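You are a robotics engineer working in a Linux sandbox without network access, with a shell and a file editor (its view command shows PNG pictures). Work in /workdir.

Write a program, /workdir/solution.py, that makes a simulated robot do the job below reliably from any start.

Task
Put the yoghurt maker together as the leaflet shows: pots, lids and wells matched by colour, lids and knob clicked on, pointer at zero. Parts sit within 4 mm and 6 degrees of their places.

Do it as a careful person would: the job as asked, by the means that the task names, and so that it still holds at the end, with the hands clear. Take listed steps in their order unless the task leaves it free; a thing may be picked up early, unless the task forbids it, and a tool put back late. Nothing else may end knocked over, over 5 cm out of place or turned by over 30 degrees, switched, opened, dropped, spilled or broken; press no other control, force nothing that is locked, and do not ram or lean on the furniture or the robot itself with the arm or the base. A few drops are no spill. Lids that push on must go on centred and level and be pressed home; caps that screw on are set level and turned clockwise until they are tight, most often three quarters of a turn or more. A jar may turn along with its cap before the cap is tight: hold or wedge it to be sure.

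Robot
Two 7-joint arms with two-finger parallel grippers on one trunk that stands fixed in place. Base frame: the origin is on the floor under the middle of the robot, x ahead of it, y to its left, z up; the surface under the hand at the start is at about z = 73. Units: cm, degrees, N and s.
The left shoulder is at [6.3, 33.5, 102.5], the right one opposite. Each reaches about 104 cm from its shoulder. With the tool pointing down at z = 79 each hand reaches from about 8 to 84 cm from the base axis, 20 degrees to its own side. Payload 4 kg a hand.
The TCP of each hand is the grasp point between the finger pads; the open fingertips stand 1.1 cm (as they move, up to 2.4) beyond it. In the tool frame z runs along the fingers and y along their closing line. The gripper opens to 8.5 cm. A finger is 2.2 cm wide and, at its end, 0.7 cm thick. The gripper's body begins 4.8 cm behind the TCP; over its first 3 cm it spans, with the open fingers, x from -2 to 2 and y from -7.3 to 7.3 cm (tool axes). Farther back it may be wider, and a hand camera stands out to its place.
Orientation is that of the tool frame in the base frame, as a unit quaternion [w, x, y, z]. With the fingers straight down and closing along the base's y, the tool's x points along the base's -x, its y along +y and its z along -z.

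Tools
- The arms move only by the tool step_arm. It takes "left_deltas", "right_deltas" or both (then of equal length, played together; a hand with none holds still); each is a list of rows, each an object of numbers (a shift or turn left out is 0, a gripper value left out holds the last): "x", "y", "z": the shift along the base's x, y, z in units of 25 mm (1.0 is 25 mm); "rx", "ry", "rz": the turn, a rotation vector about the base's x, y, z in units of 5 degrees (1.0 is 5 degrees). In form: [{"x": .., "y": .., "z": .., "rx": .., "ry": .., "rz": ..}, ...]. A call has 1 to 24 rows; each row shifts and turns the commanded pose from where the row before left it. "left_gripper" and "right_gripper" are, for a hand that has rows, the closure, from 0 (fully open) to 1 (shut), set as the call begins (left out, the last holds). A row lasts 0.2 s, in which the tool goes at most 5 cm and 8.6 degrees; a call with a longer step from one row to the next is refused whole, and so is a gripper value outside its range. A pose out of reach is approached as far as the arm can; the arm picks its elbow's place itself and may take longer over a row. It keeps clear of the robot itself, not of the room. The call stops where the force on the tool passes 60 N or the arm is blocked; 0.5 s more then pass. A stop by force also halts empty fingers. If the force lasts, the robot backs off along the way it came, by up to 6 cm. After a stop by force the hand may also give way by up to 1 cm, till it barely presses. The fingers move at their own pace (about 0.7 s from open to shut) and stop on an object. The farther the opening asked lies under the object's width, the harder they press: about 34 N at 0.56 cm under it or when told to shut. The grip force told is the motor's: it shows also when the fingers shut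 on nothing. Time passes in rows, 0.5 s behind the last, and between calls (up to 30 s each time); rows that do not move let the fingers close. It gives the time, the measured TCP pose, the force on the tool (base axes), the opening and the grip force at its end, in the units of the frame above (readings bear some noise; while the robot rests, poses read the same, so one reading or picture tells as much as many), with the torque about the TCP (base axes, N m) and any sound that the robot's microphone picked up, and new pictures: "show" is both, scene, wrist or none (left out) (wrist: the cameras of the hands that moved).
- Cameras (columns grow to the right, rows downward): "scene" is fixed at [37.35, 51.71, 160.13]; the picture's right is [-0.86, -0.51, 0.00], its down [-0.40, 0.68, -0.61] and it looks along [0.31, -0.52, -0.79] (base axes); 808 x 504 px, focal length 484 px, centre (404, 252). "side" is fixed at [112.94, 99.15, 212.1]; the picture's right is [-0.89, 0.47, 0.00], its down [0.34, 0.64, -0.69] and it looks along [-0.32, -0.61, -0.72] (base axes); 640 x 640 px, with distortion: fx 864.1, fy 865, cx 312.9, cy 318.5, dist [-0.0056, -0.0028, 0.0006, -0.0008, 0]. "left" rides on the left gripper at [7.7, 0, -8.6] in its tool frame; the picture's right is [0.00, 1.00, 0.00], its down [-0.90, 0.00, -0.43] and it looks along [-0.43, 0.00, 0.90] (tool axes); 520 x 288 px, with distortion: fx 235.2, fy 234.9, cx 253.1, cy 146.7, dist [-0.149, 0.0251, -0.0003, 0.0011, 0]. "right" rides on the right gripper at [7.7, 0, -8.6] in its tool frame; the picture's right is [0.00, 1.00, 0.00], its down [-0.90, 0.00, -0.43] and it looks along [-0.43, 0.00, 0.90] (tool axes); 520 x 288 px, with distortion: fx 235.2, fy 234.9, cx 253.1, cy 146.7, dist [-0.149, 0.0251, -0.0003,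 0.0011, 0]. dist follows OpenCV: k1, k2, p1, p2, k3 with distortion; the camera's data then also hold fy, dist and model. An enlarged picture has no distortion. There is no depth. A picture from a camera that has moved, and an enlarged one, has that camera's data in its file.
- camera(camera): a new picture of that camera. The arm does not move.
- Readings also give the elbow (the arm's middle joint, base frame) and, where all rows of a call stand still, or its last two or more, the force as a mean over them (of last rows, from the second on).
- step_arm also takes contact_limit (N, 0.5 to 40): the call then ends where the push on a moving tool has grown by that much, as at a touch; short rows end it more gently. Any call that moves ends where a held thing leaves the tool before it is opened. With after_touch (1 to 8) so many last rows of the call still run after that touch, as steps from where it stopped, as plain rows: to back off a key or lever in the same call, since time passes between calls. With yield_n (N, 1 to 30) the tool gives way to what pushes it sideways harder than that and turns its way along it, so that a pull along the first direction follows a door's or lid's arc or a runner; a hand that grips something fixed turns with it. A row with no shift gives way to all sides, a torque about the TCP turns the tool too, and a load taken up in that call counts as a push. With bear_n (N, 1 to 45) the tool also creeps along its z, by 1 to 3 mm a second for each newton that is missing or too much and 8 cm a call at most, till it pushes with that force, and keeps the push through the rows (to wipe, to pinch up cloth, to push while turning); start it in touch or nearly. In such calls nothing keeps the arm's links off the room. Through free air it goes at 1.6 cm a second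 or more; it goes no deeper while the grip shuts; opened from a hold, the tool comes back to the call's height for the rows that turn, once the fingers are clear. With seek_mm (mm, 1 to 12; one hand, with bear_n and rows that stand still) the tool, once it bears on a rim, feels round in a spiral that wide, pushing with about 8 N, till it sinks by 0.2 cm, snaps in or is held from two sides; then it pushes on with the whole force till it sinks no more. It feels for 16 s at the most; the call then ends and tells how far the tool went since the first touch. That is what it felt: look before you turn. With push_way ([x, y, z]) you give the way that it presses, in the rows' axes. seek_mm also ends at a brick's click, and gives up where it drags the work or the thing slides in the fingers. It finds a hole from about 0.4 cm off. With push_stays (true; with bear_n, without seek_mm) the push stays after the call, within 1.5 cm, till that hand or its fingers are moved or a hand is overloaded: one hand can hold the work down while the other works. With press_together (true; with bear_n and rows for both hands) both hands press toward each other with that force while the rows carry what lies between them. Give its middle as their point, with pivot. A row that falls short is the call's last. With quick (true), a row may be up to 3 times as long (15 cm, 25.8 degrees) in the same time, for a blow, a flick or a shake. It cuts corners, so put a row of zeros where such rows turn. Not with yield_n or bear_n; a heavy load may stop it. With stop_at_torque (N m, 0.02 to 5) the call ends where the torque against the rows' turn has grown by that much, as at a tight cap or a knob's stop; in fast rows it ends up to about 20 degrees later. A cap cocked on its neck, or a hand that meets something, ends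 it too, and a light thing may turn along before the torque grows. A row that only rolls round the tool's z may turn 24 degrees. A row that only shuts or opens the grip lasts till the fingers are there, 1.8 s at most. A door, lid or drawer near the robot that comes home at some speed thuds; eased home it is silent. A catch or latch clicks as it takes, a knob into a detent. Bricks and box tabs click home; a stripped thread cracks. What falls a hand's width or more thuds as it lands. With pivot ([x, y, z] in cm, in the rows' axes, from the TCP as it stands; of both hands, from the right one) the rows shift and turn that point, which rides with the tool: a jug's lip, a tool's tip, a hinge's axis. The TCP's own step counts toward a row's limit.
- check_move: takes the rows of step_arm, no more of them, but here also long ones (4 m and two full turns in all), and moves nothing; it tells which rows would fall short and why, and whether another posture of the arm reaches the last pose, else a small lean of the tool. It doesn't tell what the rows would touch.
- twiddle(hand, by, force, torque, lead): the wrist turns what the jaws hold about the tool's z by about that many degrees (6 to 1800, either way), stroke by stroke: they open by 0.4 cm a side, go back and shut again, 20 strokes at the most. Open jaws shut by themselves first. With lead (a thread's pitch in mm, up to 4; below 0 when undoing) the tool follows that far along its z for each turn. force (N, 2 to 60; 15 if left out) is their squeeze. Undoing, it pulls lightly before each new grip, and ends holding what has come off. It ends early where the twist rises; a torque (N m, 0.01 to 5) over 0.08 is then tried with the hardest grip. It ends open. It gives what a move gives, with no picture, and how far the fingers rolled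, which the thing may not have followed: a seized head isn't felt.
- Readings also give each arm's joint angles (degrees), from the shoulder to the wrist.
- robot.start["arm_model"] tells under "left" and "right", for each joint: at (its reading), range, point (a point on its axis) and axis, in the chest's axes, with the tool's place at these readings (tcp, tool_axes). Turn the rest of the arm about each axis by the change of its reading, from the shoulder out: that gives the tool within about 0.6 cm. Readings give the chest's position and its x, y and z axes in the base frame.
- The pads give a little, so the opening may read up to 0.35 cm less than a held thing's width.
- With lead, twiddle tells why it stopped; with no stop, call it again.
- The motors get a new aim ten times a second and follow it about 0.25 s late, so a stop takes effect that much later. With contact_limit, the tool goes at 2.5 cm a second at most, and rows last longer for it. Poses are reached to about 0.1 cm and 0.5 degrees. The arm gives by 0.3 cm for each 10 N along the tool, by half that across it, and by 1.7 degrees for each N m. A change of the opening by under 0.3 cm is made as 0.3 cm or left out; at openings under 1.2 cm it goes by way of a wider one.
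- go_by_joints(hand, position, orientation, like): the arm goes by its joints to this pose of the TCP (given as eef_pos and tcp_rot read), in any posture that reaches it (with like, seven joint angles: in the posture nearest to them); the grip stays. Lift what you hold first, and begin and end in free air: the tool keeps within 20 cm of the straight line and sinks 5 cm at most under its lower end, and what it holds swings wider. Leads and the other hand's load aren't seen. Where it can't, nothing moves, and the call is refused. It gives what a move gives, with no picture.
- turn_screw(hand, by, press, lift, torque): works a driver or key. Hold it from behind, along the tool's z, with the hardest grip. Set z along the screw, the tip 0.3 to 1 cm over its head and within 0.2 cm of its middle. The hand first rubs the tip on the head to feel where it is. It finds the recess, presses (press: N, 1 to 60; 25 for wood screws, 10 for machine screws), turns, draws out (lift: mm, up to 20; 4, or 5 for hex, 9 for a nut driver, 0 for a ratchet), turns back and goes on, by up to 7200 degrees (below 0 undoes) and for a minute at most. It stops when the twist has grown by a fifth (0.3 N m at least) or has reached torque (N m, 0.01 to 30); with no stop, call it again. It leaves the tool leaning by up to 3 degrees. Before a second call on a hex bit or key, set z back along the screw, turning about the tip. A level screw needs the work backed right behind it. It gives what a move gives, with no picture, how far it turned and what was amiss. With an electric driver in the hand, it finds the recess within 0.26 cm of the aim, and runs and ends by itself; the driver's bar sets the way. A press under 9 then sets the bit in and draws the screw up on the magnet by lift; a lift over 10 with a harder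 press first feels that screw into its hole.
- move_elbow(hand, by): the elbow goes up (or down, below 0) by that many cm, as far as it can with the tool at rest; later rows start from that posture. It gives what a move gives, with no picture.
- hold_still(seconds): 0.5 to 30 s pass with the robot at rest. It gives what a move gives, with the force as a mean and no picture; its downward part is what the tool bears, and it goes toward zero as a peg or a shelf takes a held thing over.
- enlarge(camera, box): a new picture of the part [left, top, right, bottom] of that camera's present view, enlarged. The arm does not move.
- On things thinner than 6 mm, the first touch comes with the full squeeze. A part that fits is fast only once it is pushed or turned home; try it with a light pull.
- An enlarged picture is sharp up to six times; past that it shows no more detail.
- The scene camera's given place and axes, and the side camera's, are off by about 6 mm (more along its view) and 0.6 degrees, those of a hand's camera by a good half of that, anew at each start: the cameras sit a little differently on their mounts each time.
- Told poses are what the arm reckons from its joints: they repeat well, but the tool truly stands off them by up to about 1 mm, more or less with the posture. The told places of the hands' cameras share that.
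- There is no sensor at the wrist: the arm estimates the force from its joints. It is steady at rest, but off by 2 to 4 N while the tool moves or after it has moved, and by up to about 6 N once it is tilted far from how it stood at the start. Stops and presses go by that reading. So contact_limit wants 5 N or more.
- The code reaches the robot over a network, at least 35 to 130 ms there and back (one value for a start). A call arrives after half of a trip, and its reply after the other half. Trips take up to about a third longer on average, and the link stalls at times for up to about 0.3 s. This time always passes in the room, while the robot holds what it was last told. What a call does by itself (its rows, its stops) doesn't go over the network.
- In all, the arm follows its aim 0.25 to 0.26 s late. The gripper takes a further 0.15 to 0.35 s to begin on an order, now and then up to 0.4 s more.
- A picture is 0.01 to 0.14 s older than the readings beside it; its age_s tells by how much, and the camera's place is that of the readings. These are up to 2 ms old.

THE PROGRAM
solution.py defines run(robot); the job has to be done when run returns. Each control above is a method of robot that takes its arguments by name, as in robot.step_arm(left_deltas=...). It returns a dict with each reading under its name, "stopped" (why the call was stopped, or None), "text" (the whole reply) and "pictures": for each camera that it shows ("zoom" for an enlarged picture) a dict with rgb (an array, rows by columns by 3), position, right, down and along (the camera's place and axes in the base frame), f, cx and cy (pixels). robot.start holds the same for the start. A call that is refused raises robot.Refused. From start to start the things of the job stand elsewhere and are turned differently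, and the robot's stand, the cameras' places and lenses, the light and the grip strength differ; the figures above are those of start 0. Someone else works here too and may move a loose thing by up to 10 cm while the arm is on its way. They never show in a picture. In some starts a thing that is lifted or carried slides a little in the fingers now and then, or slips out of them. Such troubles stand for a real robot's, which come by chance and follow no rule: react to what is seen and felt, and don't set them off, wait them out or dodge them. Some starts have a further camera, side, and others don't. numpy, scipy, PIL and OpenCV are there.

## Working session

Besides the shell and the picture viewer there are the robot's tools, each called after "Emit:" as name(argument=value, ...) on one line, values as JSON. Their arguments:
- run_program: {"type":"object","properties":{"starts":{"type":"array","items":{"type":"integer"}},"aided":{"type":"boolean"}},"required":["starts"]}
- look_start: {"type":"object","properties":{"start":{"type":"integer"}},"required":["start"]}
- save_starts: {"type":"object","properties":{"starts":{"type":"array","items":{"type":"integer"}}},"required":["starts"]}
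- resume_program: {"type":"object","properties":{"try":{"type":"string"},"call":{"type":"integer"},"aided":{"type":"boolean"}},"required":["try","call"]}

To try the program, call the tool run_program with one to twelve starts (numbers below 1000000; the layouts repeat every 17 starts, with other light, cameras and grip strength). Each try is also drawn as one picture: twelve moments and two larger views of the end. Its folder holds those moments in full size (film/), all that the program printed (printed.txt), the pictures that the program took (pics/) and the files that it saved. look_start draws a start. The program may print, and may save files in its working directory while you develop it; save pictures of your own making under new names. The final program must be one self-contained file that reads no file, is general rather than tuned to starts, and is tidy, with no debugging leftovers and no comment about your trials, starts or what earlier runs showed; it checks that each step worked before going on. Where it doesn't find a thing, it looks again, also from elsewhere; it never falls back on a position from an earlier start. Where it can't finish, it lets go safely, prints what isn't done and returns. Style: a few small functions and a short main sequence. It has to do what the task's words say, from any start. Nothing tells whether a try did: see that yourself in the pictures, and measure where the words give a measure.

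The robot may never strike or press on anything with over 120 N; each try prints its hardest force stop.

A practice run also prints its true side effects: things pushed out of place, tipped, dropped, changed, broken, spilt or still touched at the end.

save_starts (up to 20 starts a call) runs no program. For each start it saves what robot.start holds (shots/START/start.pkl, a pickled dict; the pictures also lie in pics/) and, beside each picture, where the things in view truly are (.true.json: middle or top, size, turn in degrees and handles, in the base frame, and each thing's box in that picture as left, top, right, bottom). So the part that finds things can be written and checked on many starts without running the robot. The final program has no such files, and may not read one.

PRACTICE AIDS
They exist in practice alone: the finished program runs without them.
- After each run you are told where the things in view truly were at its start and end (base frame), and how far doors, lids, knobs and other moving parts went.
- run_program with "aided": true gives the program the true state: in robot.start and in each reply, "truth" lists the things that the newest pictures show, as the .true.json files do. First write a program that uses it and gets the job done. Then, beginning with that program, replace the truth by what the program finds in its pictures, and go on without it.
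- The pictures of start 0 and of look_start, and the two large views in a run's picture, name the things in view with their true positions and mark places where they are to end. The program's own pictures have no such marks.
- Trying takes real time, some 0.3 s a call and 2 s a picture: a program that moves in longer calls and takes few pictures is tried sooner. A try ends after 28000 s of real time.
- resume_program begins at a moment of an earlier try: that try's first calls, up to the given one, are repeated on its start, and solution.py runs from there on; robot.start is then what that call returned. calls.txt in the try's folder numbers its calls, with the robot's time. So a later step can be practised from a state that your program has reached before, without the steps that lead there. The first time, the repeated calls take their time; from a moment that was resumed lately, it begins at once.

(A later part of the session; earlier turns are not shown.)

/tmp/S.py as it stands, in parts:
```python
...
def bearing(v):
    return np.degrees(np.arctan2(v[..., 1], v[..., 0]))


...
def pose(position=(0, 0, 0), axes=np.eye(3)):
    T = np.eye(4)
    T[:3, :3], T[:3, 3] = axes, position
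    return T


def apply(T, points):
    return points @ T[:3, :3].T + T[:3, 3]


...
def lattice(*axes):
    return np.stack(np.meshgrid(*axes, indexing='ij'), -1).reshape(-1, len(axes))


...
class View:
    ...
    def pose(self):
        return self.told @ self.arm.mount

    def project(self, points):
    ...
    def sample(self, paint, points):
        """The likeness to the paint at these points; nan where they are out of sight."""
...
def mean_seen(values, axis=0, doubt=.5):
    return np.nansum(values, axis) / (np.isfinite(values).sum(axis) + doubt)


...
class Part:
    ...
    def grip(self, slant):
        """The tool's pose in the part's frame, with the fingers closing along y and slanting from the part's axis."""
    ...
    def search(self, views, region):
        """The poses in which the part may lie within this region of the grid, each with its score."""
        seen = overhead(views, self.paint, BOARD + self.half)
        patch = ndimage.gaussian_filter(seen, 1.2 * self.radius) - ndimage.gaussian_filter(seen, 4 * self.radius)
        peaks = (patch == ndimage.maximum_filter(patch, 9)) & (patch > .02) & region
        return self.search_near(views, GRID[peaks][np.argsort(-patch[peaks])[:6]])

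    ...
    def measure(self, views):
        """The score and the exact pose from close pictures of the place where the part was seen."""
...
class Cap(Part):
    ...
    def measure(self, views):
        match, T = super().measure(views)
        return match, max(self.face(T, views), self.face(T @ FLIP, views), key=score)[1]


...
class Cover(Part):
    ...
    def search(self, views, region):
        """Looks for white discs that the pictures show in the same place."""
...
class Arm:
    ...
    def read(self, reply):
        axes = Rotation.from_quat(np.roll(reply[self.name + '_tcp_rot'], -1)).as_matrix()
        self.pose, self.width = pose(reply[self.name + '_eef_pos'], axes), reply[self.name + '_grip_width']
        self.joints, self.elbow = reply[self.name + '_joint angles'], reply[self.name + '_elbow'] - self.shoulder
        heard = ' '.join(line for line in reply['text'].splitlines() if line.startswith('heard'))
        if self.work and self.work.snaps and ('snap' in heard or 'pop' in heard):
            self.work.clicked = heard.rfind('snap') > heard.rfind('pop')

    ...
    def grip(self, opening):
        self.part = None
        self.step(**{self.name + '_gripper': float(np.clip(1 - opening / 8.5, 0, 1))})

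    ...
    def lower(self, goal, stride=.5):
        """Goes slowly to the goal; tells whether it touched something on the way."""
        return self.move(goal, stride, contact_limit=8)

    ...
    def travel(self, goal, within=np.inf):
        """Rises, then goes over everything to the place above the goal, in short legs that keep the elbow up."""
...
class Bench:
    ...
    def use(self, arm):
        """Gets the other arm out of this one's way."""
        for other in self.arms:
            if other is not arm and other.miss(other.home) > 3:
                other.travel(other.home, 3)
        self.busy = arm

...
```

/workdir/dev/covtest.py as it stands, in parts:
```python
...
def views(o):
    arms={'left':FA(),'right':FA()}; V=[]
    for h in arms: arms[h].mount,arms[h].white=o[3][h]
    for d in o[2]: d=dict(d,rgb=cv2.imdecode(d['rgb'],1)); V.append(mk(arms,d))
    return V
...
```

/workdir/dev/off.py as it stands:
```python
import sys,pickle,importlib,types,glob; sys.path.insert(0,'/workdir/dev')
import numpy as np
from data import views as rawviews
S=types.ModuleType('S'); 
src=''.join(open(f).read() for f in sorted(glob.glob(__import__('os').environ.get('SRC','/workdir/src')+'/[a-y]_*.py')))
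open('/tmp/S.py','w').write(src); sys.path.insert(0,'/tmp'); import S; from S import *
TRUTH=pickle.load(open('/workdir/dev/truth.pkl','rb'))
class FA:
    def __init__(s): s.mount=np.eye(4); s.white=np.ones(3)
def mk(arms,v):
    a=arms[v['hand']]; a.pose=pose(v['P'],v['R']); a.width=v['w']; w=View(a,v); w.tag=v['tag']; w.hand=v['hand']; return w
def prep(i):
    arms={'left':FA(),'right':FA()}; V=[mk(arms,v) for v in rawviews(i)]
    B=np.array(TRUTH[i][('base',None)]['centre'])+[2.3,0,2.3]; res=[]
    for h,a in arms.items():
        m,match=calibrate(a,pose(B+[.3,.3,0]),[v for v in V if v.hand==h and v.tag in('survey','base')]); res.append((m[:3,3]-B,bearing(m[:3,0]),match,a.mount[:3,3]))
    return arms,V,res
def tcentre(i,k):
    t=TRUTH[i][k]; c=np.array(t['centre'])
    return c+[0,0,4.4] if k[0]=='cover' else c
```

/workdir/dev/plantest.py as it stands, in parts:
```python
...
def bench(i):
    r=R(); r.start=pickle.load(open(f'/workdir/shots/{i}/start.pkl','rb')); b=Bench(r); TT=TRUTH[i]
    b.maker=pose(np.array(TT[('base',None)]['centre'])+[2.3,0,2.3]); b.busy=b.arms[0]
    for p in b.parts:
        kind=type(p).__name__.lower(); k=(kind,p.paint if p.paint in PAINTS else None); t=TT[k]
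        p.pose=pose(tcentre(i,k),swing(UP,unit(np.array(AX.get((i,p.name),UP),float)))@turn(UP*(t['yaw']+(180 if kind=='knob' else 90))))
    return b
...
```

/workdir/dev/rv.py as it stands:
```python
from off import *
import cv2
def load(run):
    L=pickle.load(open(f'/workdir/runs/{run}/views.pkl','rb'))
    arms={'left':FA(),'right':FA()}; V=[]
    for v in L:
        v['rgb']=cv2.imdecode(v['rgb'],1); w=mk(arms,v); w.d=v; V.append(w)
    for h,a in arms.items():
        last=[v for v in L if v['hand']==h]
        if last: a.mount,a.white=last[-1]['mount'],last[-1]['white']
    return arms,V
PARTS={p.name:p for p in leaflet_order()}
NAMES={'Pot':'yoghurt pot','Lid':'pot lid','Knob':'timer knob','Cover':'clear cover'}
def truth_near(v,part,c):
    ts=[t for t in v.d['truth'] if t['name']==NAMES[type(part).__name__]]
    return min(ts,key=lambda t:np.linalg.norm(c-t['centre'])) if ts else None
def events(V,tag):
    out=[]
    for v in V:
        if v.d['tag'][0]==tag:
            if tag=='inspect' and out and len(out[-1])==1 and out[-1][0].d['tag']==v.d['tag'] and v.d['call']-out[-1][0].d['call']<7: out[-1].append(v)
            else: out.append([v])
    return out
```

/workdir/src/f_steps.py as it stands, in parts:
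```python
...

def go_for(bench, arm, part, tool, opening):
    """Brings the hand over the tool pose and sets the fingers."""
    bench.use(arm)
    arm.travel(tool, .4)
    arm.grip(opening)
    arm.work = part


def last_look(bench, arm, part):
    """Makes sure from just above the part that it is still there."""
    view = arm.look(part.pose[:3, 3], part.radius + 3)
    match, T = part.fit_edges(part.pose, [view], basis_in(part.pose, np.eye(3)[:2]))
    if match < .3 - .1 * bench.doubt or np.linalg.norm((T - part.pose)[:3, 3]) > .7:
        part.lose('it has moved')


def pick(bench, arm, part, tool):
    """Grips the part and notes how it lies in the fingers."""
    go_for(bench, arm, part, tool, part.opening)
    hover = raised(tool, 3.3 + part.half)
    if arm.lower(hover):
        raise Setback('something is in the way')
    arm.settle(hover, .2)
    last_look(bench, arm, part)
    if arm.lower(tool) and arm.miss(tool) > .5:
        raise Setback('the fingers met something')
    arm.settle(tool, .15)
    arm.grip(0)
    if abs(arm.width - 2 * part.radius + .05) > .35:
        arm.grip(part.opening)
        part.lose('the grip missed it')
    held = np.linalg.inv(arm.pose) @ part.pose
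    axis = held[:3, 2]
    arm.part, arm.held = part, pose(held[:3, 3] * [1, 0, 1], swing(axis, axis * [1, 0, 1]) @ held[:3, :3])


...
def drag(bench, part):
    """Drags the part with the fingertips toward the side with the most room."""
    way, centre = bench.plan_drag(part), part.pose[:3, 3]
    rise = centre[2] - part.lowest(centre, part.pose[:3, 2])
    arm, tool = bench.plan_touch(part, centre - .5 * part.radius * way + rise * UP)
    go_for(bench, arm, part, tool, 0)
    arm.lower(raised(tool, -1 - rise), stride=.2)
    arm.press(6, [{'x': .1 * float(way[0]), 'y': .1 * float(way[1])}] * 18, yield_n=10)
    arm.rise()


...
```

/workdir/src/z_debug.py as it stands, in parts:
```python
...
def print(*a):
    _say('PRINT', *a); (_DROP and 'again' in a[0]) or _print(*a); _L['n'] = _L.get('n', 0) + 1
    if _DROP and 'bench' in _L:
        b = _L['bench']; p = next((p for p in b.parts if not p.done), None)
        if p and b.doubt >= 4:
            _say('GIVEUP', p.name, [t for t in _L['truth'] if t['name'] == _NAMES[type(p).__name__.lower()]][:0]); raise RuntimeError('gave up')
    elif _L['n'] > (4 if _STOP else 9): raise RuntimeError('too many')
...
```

View /workdir/pics/lastp.png

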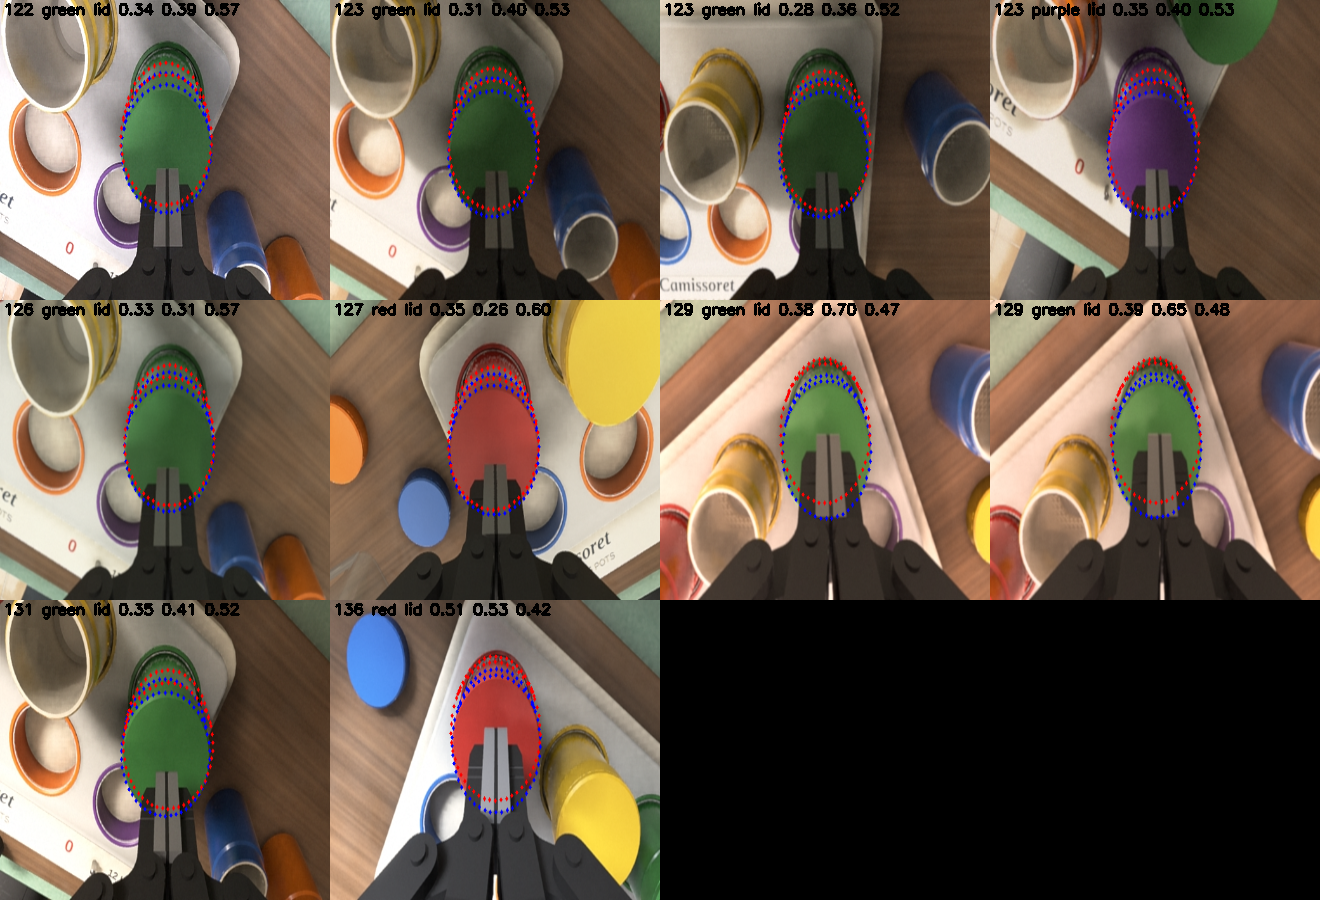

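```bash
cd /workdir/dev; cat > lastp2.py <<'E'
from rv import *
import glob,os,sys,collections
R=collections.defaultdict(list)
for d in sorted(glob.glob('/workdir/runs/04[234]*')+glob.glob('/workdir/runs/039*')):
    run=os.path.basename(d); arms,V=load(run)
    for v in V:
        tag=v.d['tag']
        if tag[0] not in('press_home','pick'): continue
        part=PARTS[tag[1]]; T0=v.d['poses'][part.name]
        if isinstance(part,Cover) or T0[2,2]<.95: continue
        r=2.85 if isinstance(part,Pot) else part.radius
        top=apply(T0,lattice(*[np.linspace(-.5,.5,9)*r]*2,[part.half]))
        R[tag[0],type(part).__name__].append(mean_seen(v.sample(part.paint,top)))
for k in R: print(k,len(R[k]),np.sort(R[k])[:8].round(2),np.percentile(R[k],[10,50,90,100]).round(2))
E
OMP_NUM_THREADS=1 python lastp2.py
```

```text
('pick', 'Pot') 267 [0. 0. 0. 0. 0. 0. 0. 0.] [0.  0.  0.  0.4]
('pick', 'Lid') 274 [0.   0.   0.   0.   0.   0.   0.16 0.22] [0.99 0.99 0.99 0.99]
('pick', 'Knob') 43 [0.75 0.79 0.82 0.83 0.84 0.85 0.85 0.87] [0.84 0.91 0.92 0.94]
('press_home', 'Lid') 73 [0.   0.67 0.9  0.9  0.91 0.92 0.93 0.94] [0.94 0.99 0.99 0.99]
```

```bash
cd /workdir/dev; cat > lastp2.py <<'E'
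from rv import *
import glob,os,sys,collections
tiles=[]
for d in sorted(glob.glob('/workdir/runs/04[234]*')+glob.glob('/workdir/runs/039*')):
    run=os.path.basename(d); arms,V=load(run)
    for v in V:
        tag=v.d['tag']
        if tag[0] not in('press_home','pick'): continue
        part=PARTS[tag[1]]; T0=v.d['poses'][part.name]
        if not isinstance(part,Lid) or T0[2,2]<.95: continue
        top=apply(T0,lattice(*[np.linspace(-.5,.5,9)*part.radius]*2,[part.half]))
        m=mean_seen(v.sample(part.paint,top))
        if m<.8:
            im=v.picture['rgb'][...,::-1].copy()
            for p in v.project(top): cv2.circle(im,tuple(np.round(p).astype(int).tolist()),1,(255,0,0),-1)
            im=cv2.resize(im,(260,240)); cv2.putText(im,f'{run[9:]} {tag[0][:5]} {part.name} {m:.2f}',(3,14),0,.5,(255,255,255),2); tiles.append(im)
while len(tiles)%5: tiles.append(0*tiles[0])
cv2.imwrite('/workdir/pics/lastp.png',np.vstack([np.hstack(tiles[i:i+5]) for i in range(0,len(tiles),5)]))
E
OMP_NUM_THREADS=1 python lastp2.py
```

```text
(no output)
```

View /workdir/pics/lastp.png

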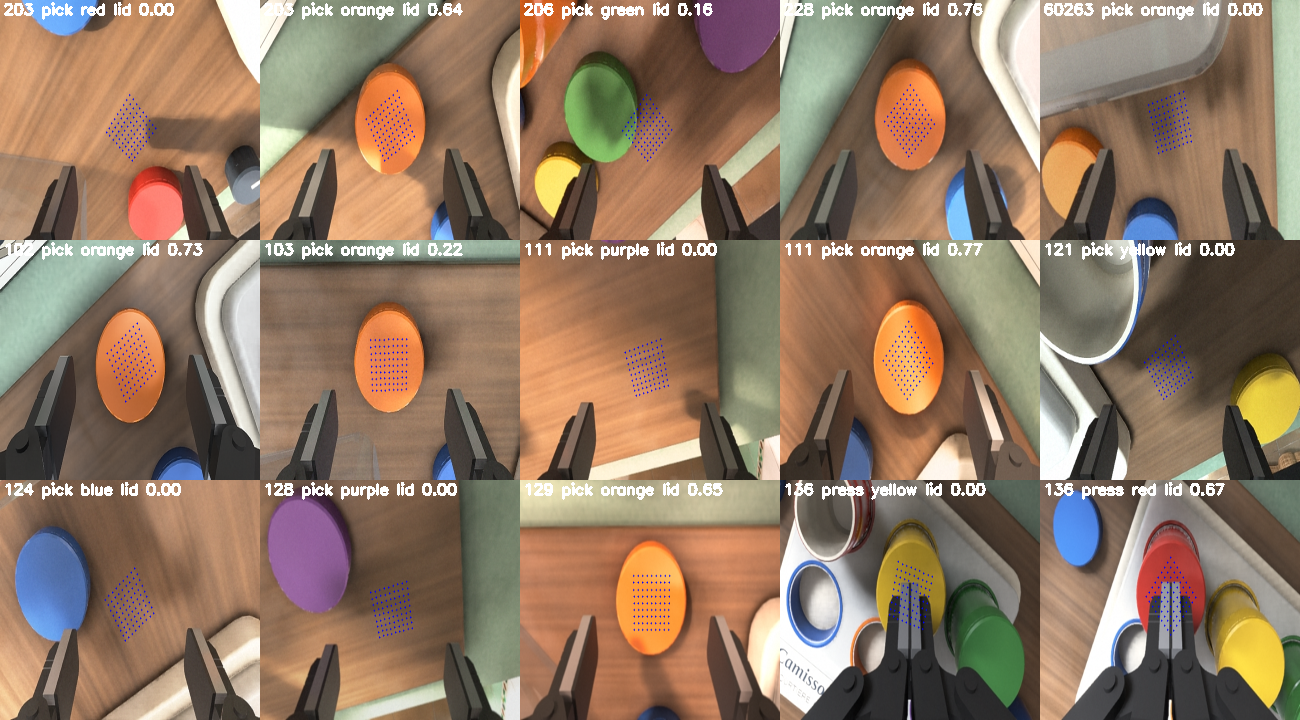

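```bash
cd /workdir; cat runs/04[34]*/log.txt | python -c "
import sys,re,numpy as np,collections
R=collections.defaultdict(list)
for l in sys.stdin:
    m=re.search(r'\] seat (?:\w+ )?(\w+) (\[.*?\])',l)
    if m: R[m[1]].append(eval(m[2])[2])
for k in R: print(k,len(R[k]),np.percentile(R[k],[0,5,25,50,75,95,100]).round(2))"; cat runs/04[34]*/log.txt | grep -c "'bear_n': 10}"; python - <<'E'
import glob,re
import numpy as np
# knob end yaw from tool replies is not logged; list the last measured twist instead
E
grep -h 'timer knob' runs/04*/printed.txt | head -2; ls runs/044_start123
```

```text
pot 117 [-0.08 -0.03 -0.01  0.01  0.02  0.34  0.74]
lid 129 [-0.59 -0.01  0.11  0.14  0.16  0.43  0.51]
knob 19 [-0.51 -0.4  -0.31 -0.23 -0.12 -0.11 -0.1 ]
cover 19 [-0.41 -0.28 -0.2  -0.17 -0.11  0.1   0.53]
56
calls.txt
film
film.png
log.txt
moves.txt
pics
printed.txt
solution.py
views.pkl
```

```bash
cd /workdir; cat runs/0[2-4]*/log.txt | grep 'inspect knob.*yawerr.*seat \[' | python -c "
import sys,re,numpy as np
R=np.array([float(re.search(r'yawerr (\S+)',l)[1]) for l in sys.stdin]); print(len(R),np.sort(R))"; cd dev; cat > kn.py <<'E'
from rv import *
import glob,os
for d in sorted(glob.glob('/workdir/runs/04[234]*')):
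    L=pickle.load(open(d+'/views.pkl','rb')); out=[]
    arms,V=load(os.path.basename(d))
    for ev in events(V,'inspect'):
        if ev[0].d['tag'][1]=='knob' and ev[0].d['poses']['knob'][2,3]>77.3:
            k=PARTS['knob']; k.pose=ev[0].d['poses']['knob']; m,T=k.measure(ev); out.append(round(float(bearing(T[:3,0])-bearing(ev[0].d['maker'][:3,0])-90),1))
    print(d[-3:],out,'maker yaw',round(float(bearing(L[-1]['maker'][:3,0])),2),end=' | ')
E
OMP_NUM_THREADS=1 python kn.py
```

```text
31 [-0.8 -0.6 -0.6 -0.5 -0.4 -0.4 -0.4 -0.3 -0.3 -0.3 -0.3 -0.3 -0.3 -0.2
 -0.2 -0.1 -0.1  0.   0.  -0.   0.   0.1  0.1  0.1  0.2  0.2  0.3  0.4
  0.5  0.5  0.5]
102 [2.6] maker yaw -0.02 | 103 [-0.2] maker yaw -0.02 | 104 [0.6] maker yaw 0.03 | 105 [-1.9] maker yaw -0.03 | 106 [0.4] maker yaw -0.02 | 107 [1.0] maker yaw 0.03 | 108 [0.6] maker yaw -0.01 | 109 [-1.6] maker yaw -0.01 | 110 [2.2] maker yaw 0.09 | 111 [-0.2] maker yaw 0.05 | 112 [0.7] maker yaw -0.11 | 113 [1.4] maker yaw 0.02 | 114 [-0.5] maker yaw -0.02 | 115 [0.6] maker yaw 0.02 | 116 [0.4] maker yaw -0.02 | 117 [-0.6] maker yaw -0.08 | 118 [-0.5] maker yaw 0.05 | 119 [] maker yaw 0.0 | 120 [0.5] maker yaw -0.03 | 121 [0.5] maker yaw -0.03 | 122 [-1.1] maker yaw -0.04 | 123 [-4.0] maker yaw -0.04 | 124 [0.1] maker yaw 0.07 | 125 [0.6] maker yaw 0.02 | 126 [0.5] maker yaw -0.04 | 127 [-0.7] maker yaw 0.02 | 128 [-1.1] maker yaw 0.02 | 129 [4.3, 0.1] maker yaw 0.1 | 130 [1.6] maker yaw 0.05 | 131 [0.4] maker yaw -0.02 | 132 [0.4] maker yaw 0.01 | 136 [2.0] maker yaw -0.02 | 
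```

```bash
cd /workdir; python - <<'E'
def edit(p,*pairs):
    s=open(p).read()
    for a,b in pairs:
        assert s.count(a)==1,a
        s=s.replace(a,b)
    open(p,'w').write(s)
edit('src/f_steps.py',
('''def go_for(bench, arm, part, tool, opening):
    """Brings the hand over the tool pose and sets the fingers."""
    bench.use(arm)
    arm.travel(tool, .4)
    arm.grip(opening)
''','''def go_for(bench, arm, part, tool):
    """Brings the open hand over this tool pose."""
    bench.use(arm)
    arm.travel(tool, .4)
    arm.grip(part.opening)
'''),
("go_for(bench, arm, part, tool, part.opening)","go_for(bench, arm, part, tool)"),
('''    go_for(bench, arm, part, tool, 0)
    arm.lower(raised''','''    go_for(bench, arm, part, tool)
    arm.grip(0)
    arm.lower(raised'''),
('''    go_for(bench, arm, part, tool, 0)
    last_look(bench, arm, part)
''','''    go_for(bench, arm, part, tool)
    last_look(bench, arm, part)
    arm.grip(0)
'''),
("np.linalg.norm((T - part.pose)[:3, 3]) > .7:","np.linalg.norm((T - part.pose)[:3, 3]) > .7 + .1 * bench.doubt:"))
E
awk 'length>120' src/[a-y]*; dev/build.sh; sed -n '/^def go_for/,$p' src/f_steps.py
```

```text
1251 solution.py
def go_for(bench, arm, part, tool):
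    """Brings the open hand over this tool pose."""
    bench.use(arm)
    arm.travel(tool, .4)
    arm.grip(part.opening)
    arm.work = part


def last_look(bench, arm, part):
    """Makes sure from just above the part that it is still there."""
    view = arm.look(part.pose[:3, 3], part.radius + 3)
    match, T = part.fit_edges(part.pose, [view], basis_in(part.pose, np.eye(3)[:2]))
    if match < .3 - .1 * bench.doubt or np.linalg.norm((T - part.pose)[:3, 3]) > .7 + .1 * bench.doubt:
        part.lose('it has moved')


def pick(bench, arm, part, tool):
    """Grips the part and notes how it lies in the fingers."""
    go_for(bench, arm, part, tool)
    hover = raised(tool, 3.3 + part.half)
    if arm.lower(hover):
        raise Setback('something is in the way')
    arm.settle(hover, .2)
    last_look(bench, arm, part)
    if arm.lower(tool) and arm.miss(tool) > .5:
        raise Setback('the fingers met something')
    arm.settle(tool, .15)
    arm.grip(0)
    if abs(arm.width - 2 * part.radius + .05) > .35:
        arm.grip(part.opening)
        part.lose('the grip missed it')
    held = np.linalg.inv(arm.pose) @ part.pose
    axis = held[:3, 2]
    arm.part, arm.held = part, pose(held[:3, 3] * [1, 0, 1], swing(axis, axis * [1, 0, 1]) @ held[:3, :3])


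def let_go(arm):
    arm.part.pose = arm.pose @ arm.held
    arm.grip(arm.part.opening)
    arm.rise()


def leave_seated(arm):
    """Lets go of a part on its seat. The knob is pressed home in the grip; a lid would slide in it."""
    if isinstance(arm.part, Knob) and not arm.part.clicked:
        arm.press(25)
    let_go(arm)


def seat(bench, arm):
    """Lowers the held part into its seat and feels for the seat where it catches."""
    part, tool = arm.part, bench.plan_place(arm, bench.seats(arm.part))
    arm.travel(tool, .3)
    if not arm.lower(raised(tool, 3)):
        arm.settle(raised(tool, 3))
        if not arm.lower(raised(tool, -1.5), stride=.3):
            if part.under:
                part.under.done = False
            raise Setback('there is nothing under it')
    for options in ({}, {'seek_mm': 6}, {'seek_mm': 6}):
        if part.slack < (arm.pose - tool)[2, 3] < 2.6 and not part.clicked:
            arm.press(10, **options)
    if (arm.pose - tool)[2, 3] > part.slack + .3 and not part.clicked:
        raise Setback('it does not go into its seat')
    leave_seated(arm)


def set_aside(bench, arm):
    """Sets the held part down on a free spot, upright if the grip allows."""
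    rests, costs = bench.rests(arm.part)
    tool = bench.plan_place(arm, rests @ np.linalg.inv(square_up(arm.held, np.eye(3)[1])) @ arm.held, costs)
    arm.travel(tool, .3)
    arm.lower(raised(tool, -1))
    if (arm.pose - tool)[2, 3] > 1:
        raise Setback('the spot is not free')
    let_go(arm)


def drag(bench, part):
    """Drags the part with the fingertips toward the side with the most room."""
    way, centre = bench.plan_drag(part), part.pose[:3, 3]
    rise = centre[2] - part.lowest(centre, part.pose[:3, 2])
    arm, tool = bench.plan_touch(part, centre - .5 * part.radius * way + rise * UP)
    go_for(bench, arm, part, tool)
    arm.grip(0)
    arm.lower(raised(tool, -1 - rise), stride=.2)
    arm.press(6, [{'x': .1 * float(way[0]), 'y': .1 * float(way[1])}] * 18, yield_n=10)
    arm.rise()


def transfer(bench, part):
    """Takes the part to its seat or to a spot that gives a better grip; one that stays hemmed in is dragged clear."""
    try:
        arm, tool, direct = bench.plan_grip(part, bench.seats(part)[0])
    except Setback:
        if bench.doubt > 1:
            drag(bench, part)
        raise
    pick(bench, arm, part, tool)
    (seat if direct else set_aside)(bench, arm)


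def dial(bench, knob, twist):
    """Turns the knob on its shaft toward zero."""
    goal = knob.pose @ spin(np.clip(-twist, -45, 45))
    arm, tool, _ = bench.plan_grip(knob, goal)
    pick(bench, arm, knob, tool)
    arm.move(goal @ np.linalg.inv(arm.held))
    leave_seated(arm)


def press_home(bench, part):
    """Presses a part that lies on its seat home with the shut fingertips; tells whether it clicked."""
    arm, tool = bench.plan_touch(part, apply(part.pose, part.half * UP) + .7 * UP)
    go_for(bench, arm, part, tool)
    last_look(bench, arm, part)
    arm.grip(0)
    arm.lower(tool, stride=.3)
    for force in (30, 40, 40):
        if not part.clicked and arm.miss(tool) < 1.8:
            arm.press(force)
    arm.rise()
    return part.clicked


def recover(bench):
    """Frees the hands: sets down what they hold, if need be right where they are."""
    for arm in bench.arms:
        for _ in range(3):
            with contextlib.suppress(Setback):
                if arm.part:
                    set_aside(bench, arm)
        with contextlib.suppress(Setback, arm.robot.Refused):
            if arm.part:
                arm.lower(raised(arm.pose, TABLE - arm.pose[2, 3]))
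                let_go(arm)
            arm.rise()


def advance(bench, part):
    """Looks at the part and takes it a step nearer to its seat; it is done once a look shows it seated."""
    inspect(bench, part)
    placed, twist = bench.misfit(part)
    if placed and abs(twist) < 4 and part.clicked == part.snaps:
        part.pose, part.done, bench.doubt = bench.seats(part)[0], True, 0
    elif placed and abs(twist) >= 4 and part.snaps:
        dial(bench, part, twist)
    elif part.clicked:
        raise Setback('it is not seen where it clicked')
    elif not (placed and part.snaps and press_home(bench, part)):
        transfer(bench, part)


def run(robot):
    bench, rounds, lost = Bench(robot), collections.Counter(), True
    while (part := next((part for part in bench.parts if not part.done), None)) and rounds[part] < 16:
        rounds[part] += 1
        try:
            if lost or part.pose is None:
                survey(bench)
            lost = False
            advance(bench, part)
        except (Setback, robot.Refused) as reason:
            print(f'{part.name}: {reason}; looking again')
            lost, bench.doubt = True, bench.doubt + 1
            recover(bench)
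    for arm in bench.arms:
        with contextlib.suppress(Setback, robot.Refused):
            arm.travel(arm.home)
    missing = [part.name for part in bench.parts if not part.done]
    print('Not done: ' + ', '.join(missing) if missing else 'The yoghurt maker is put together.')
```

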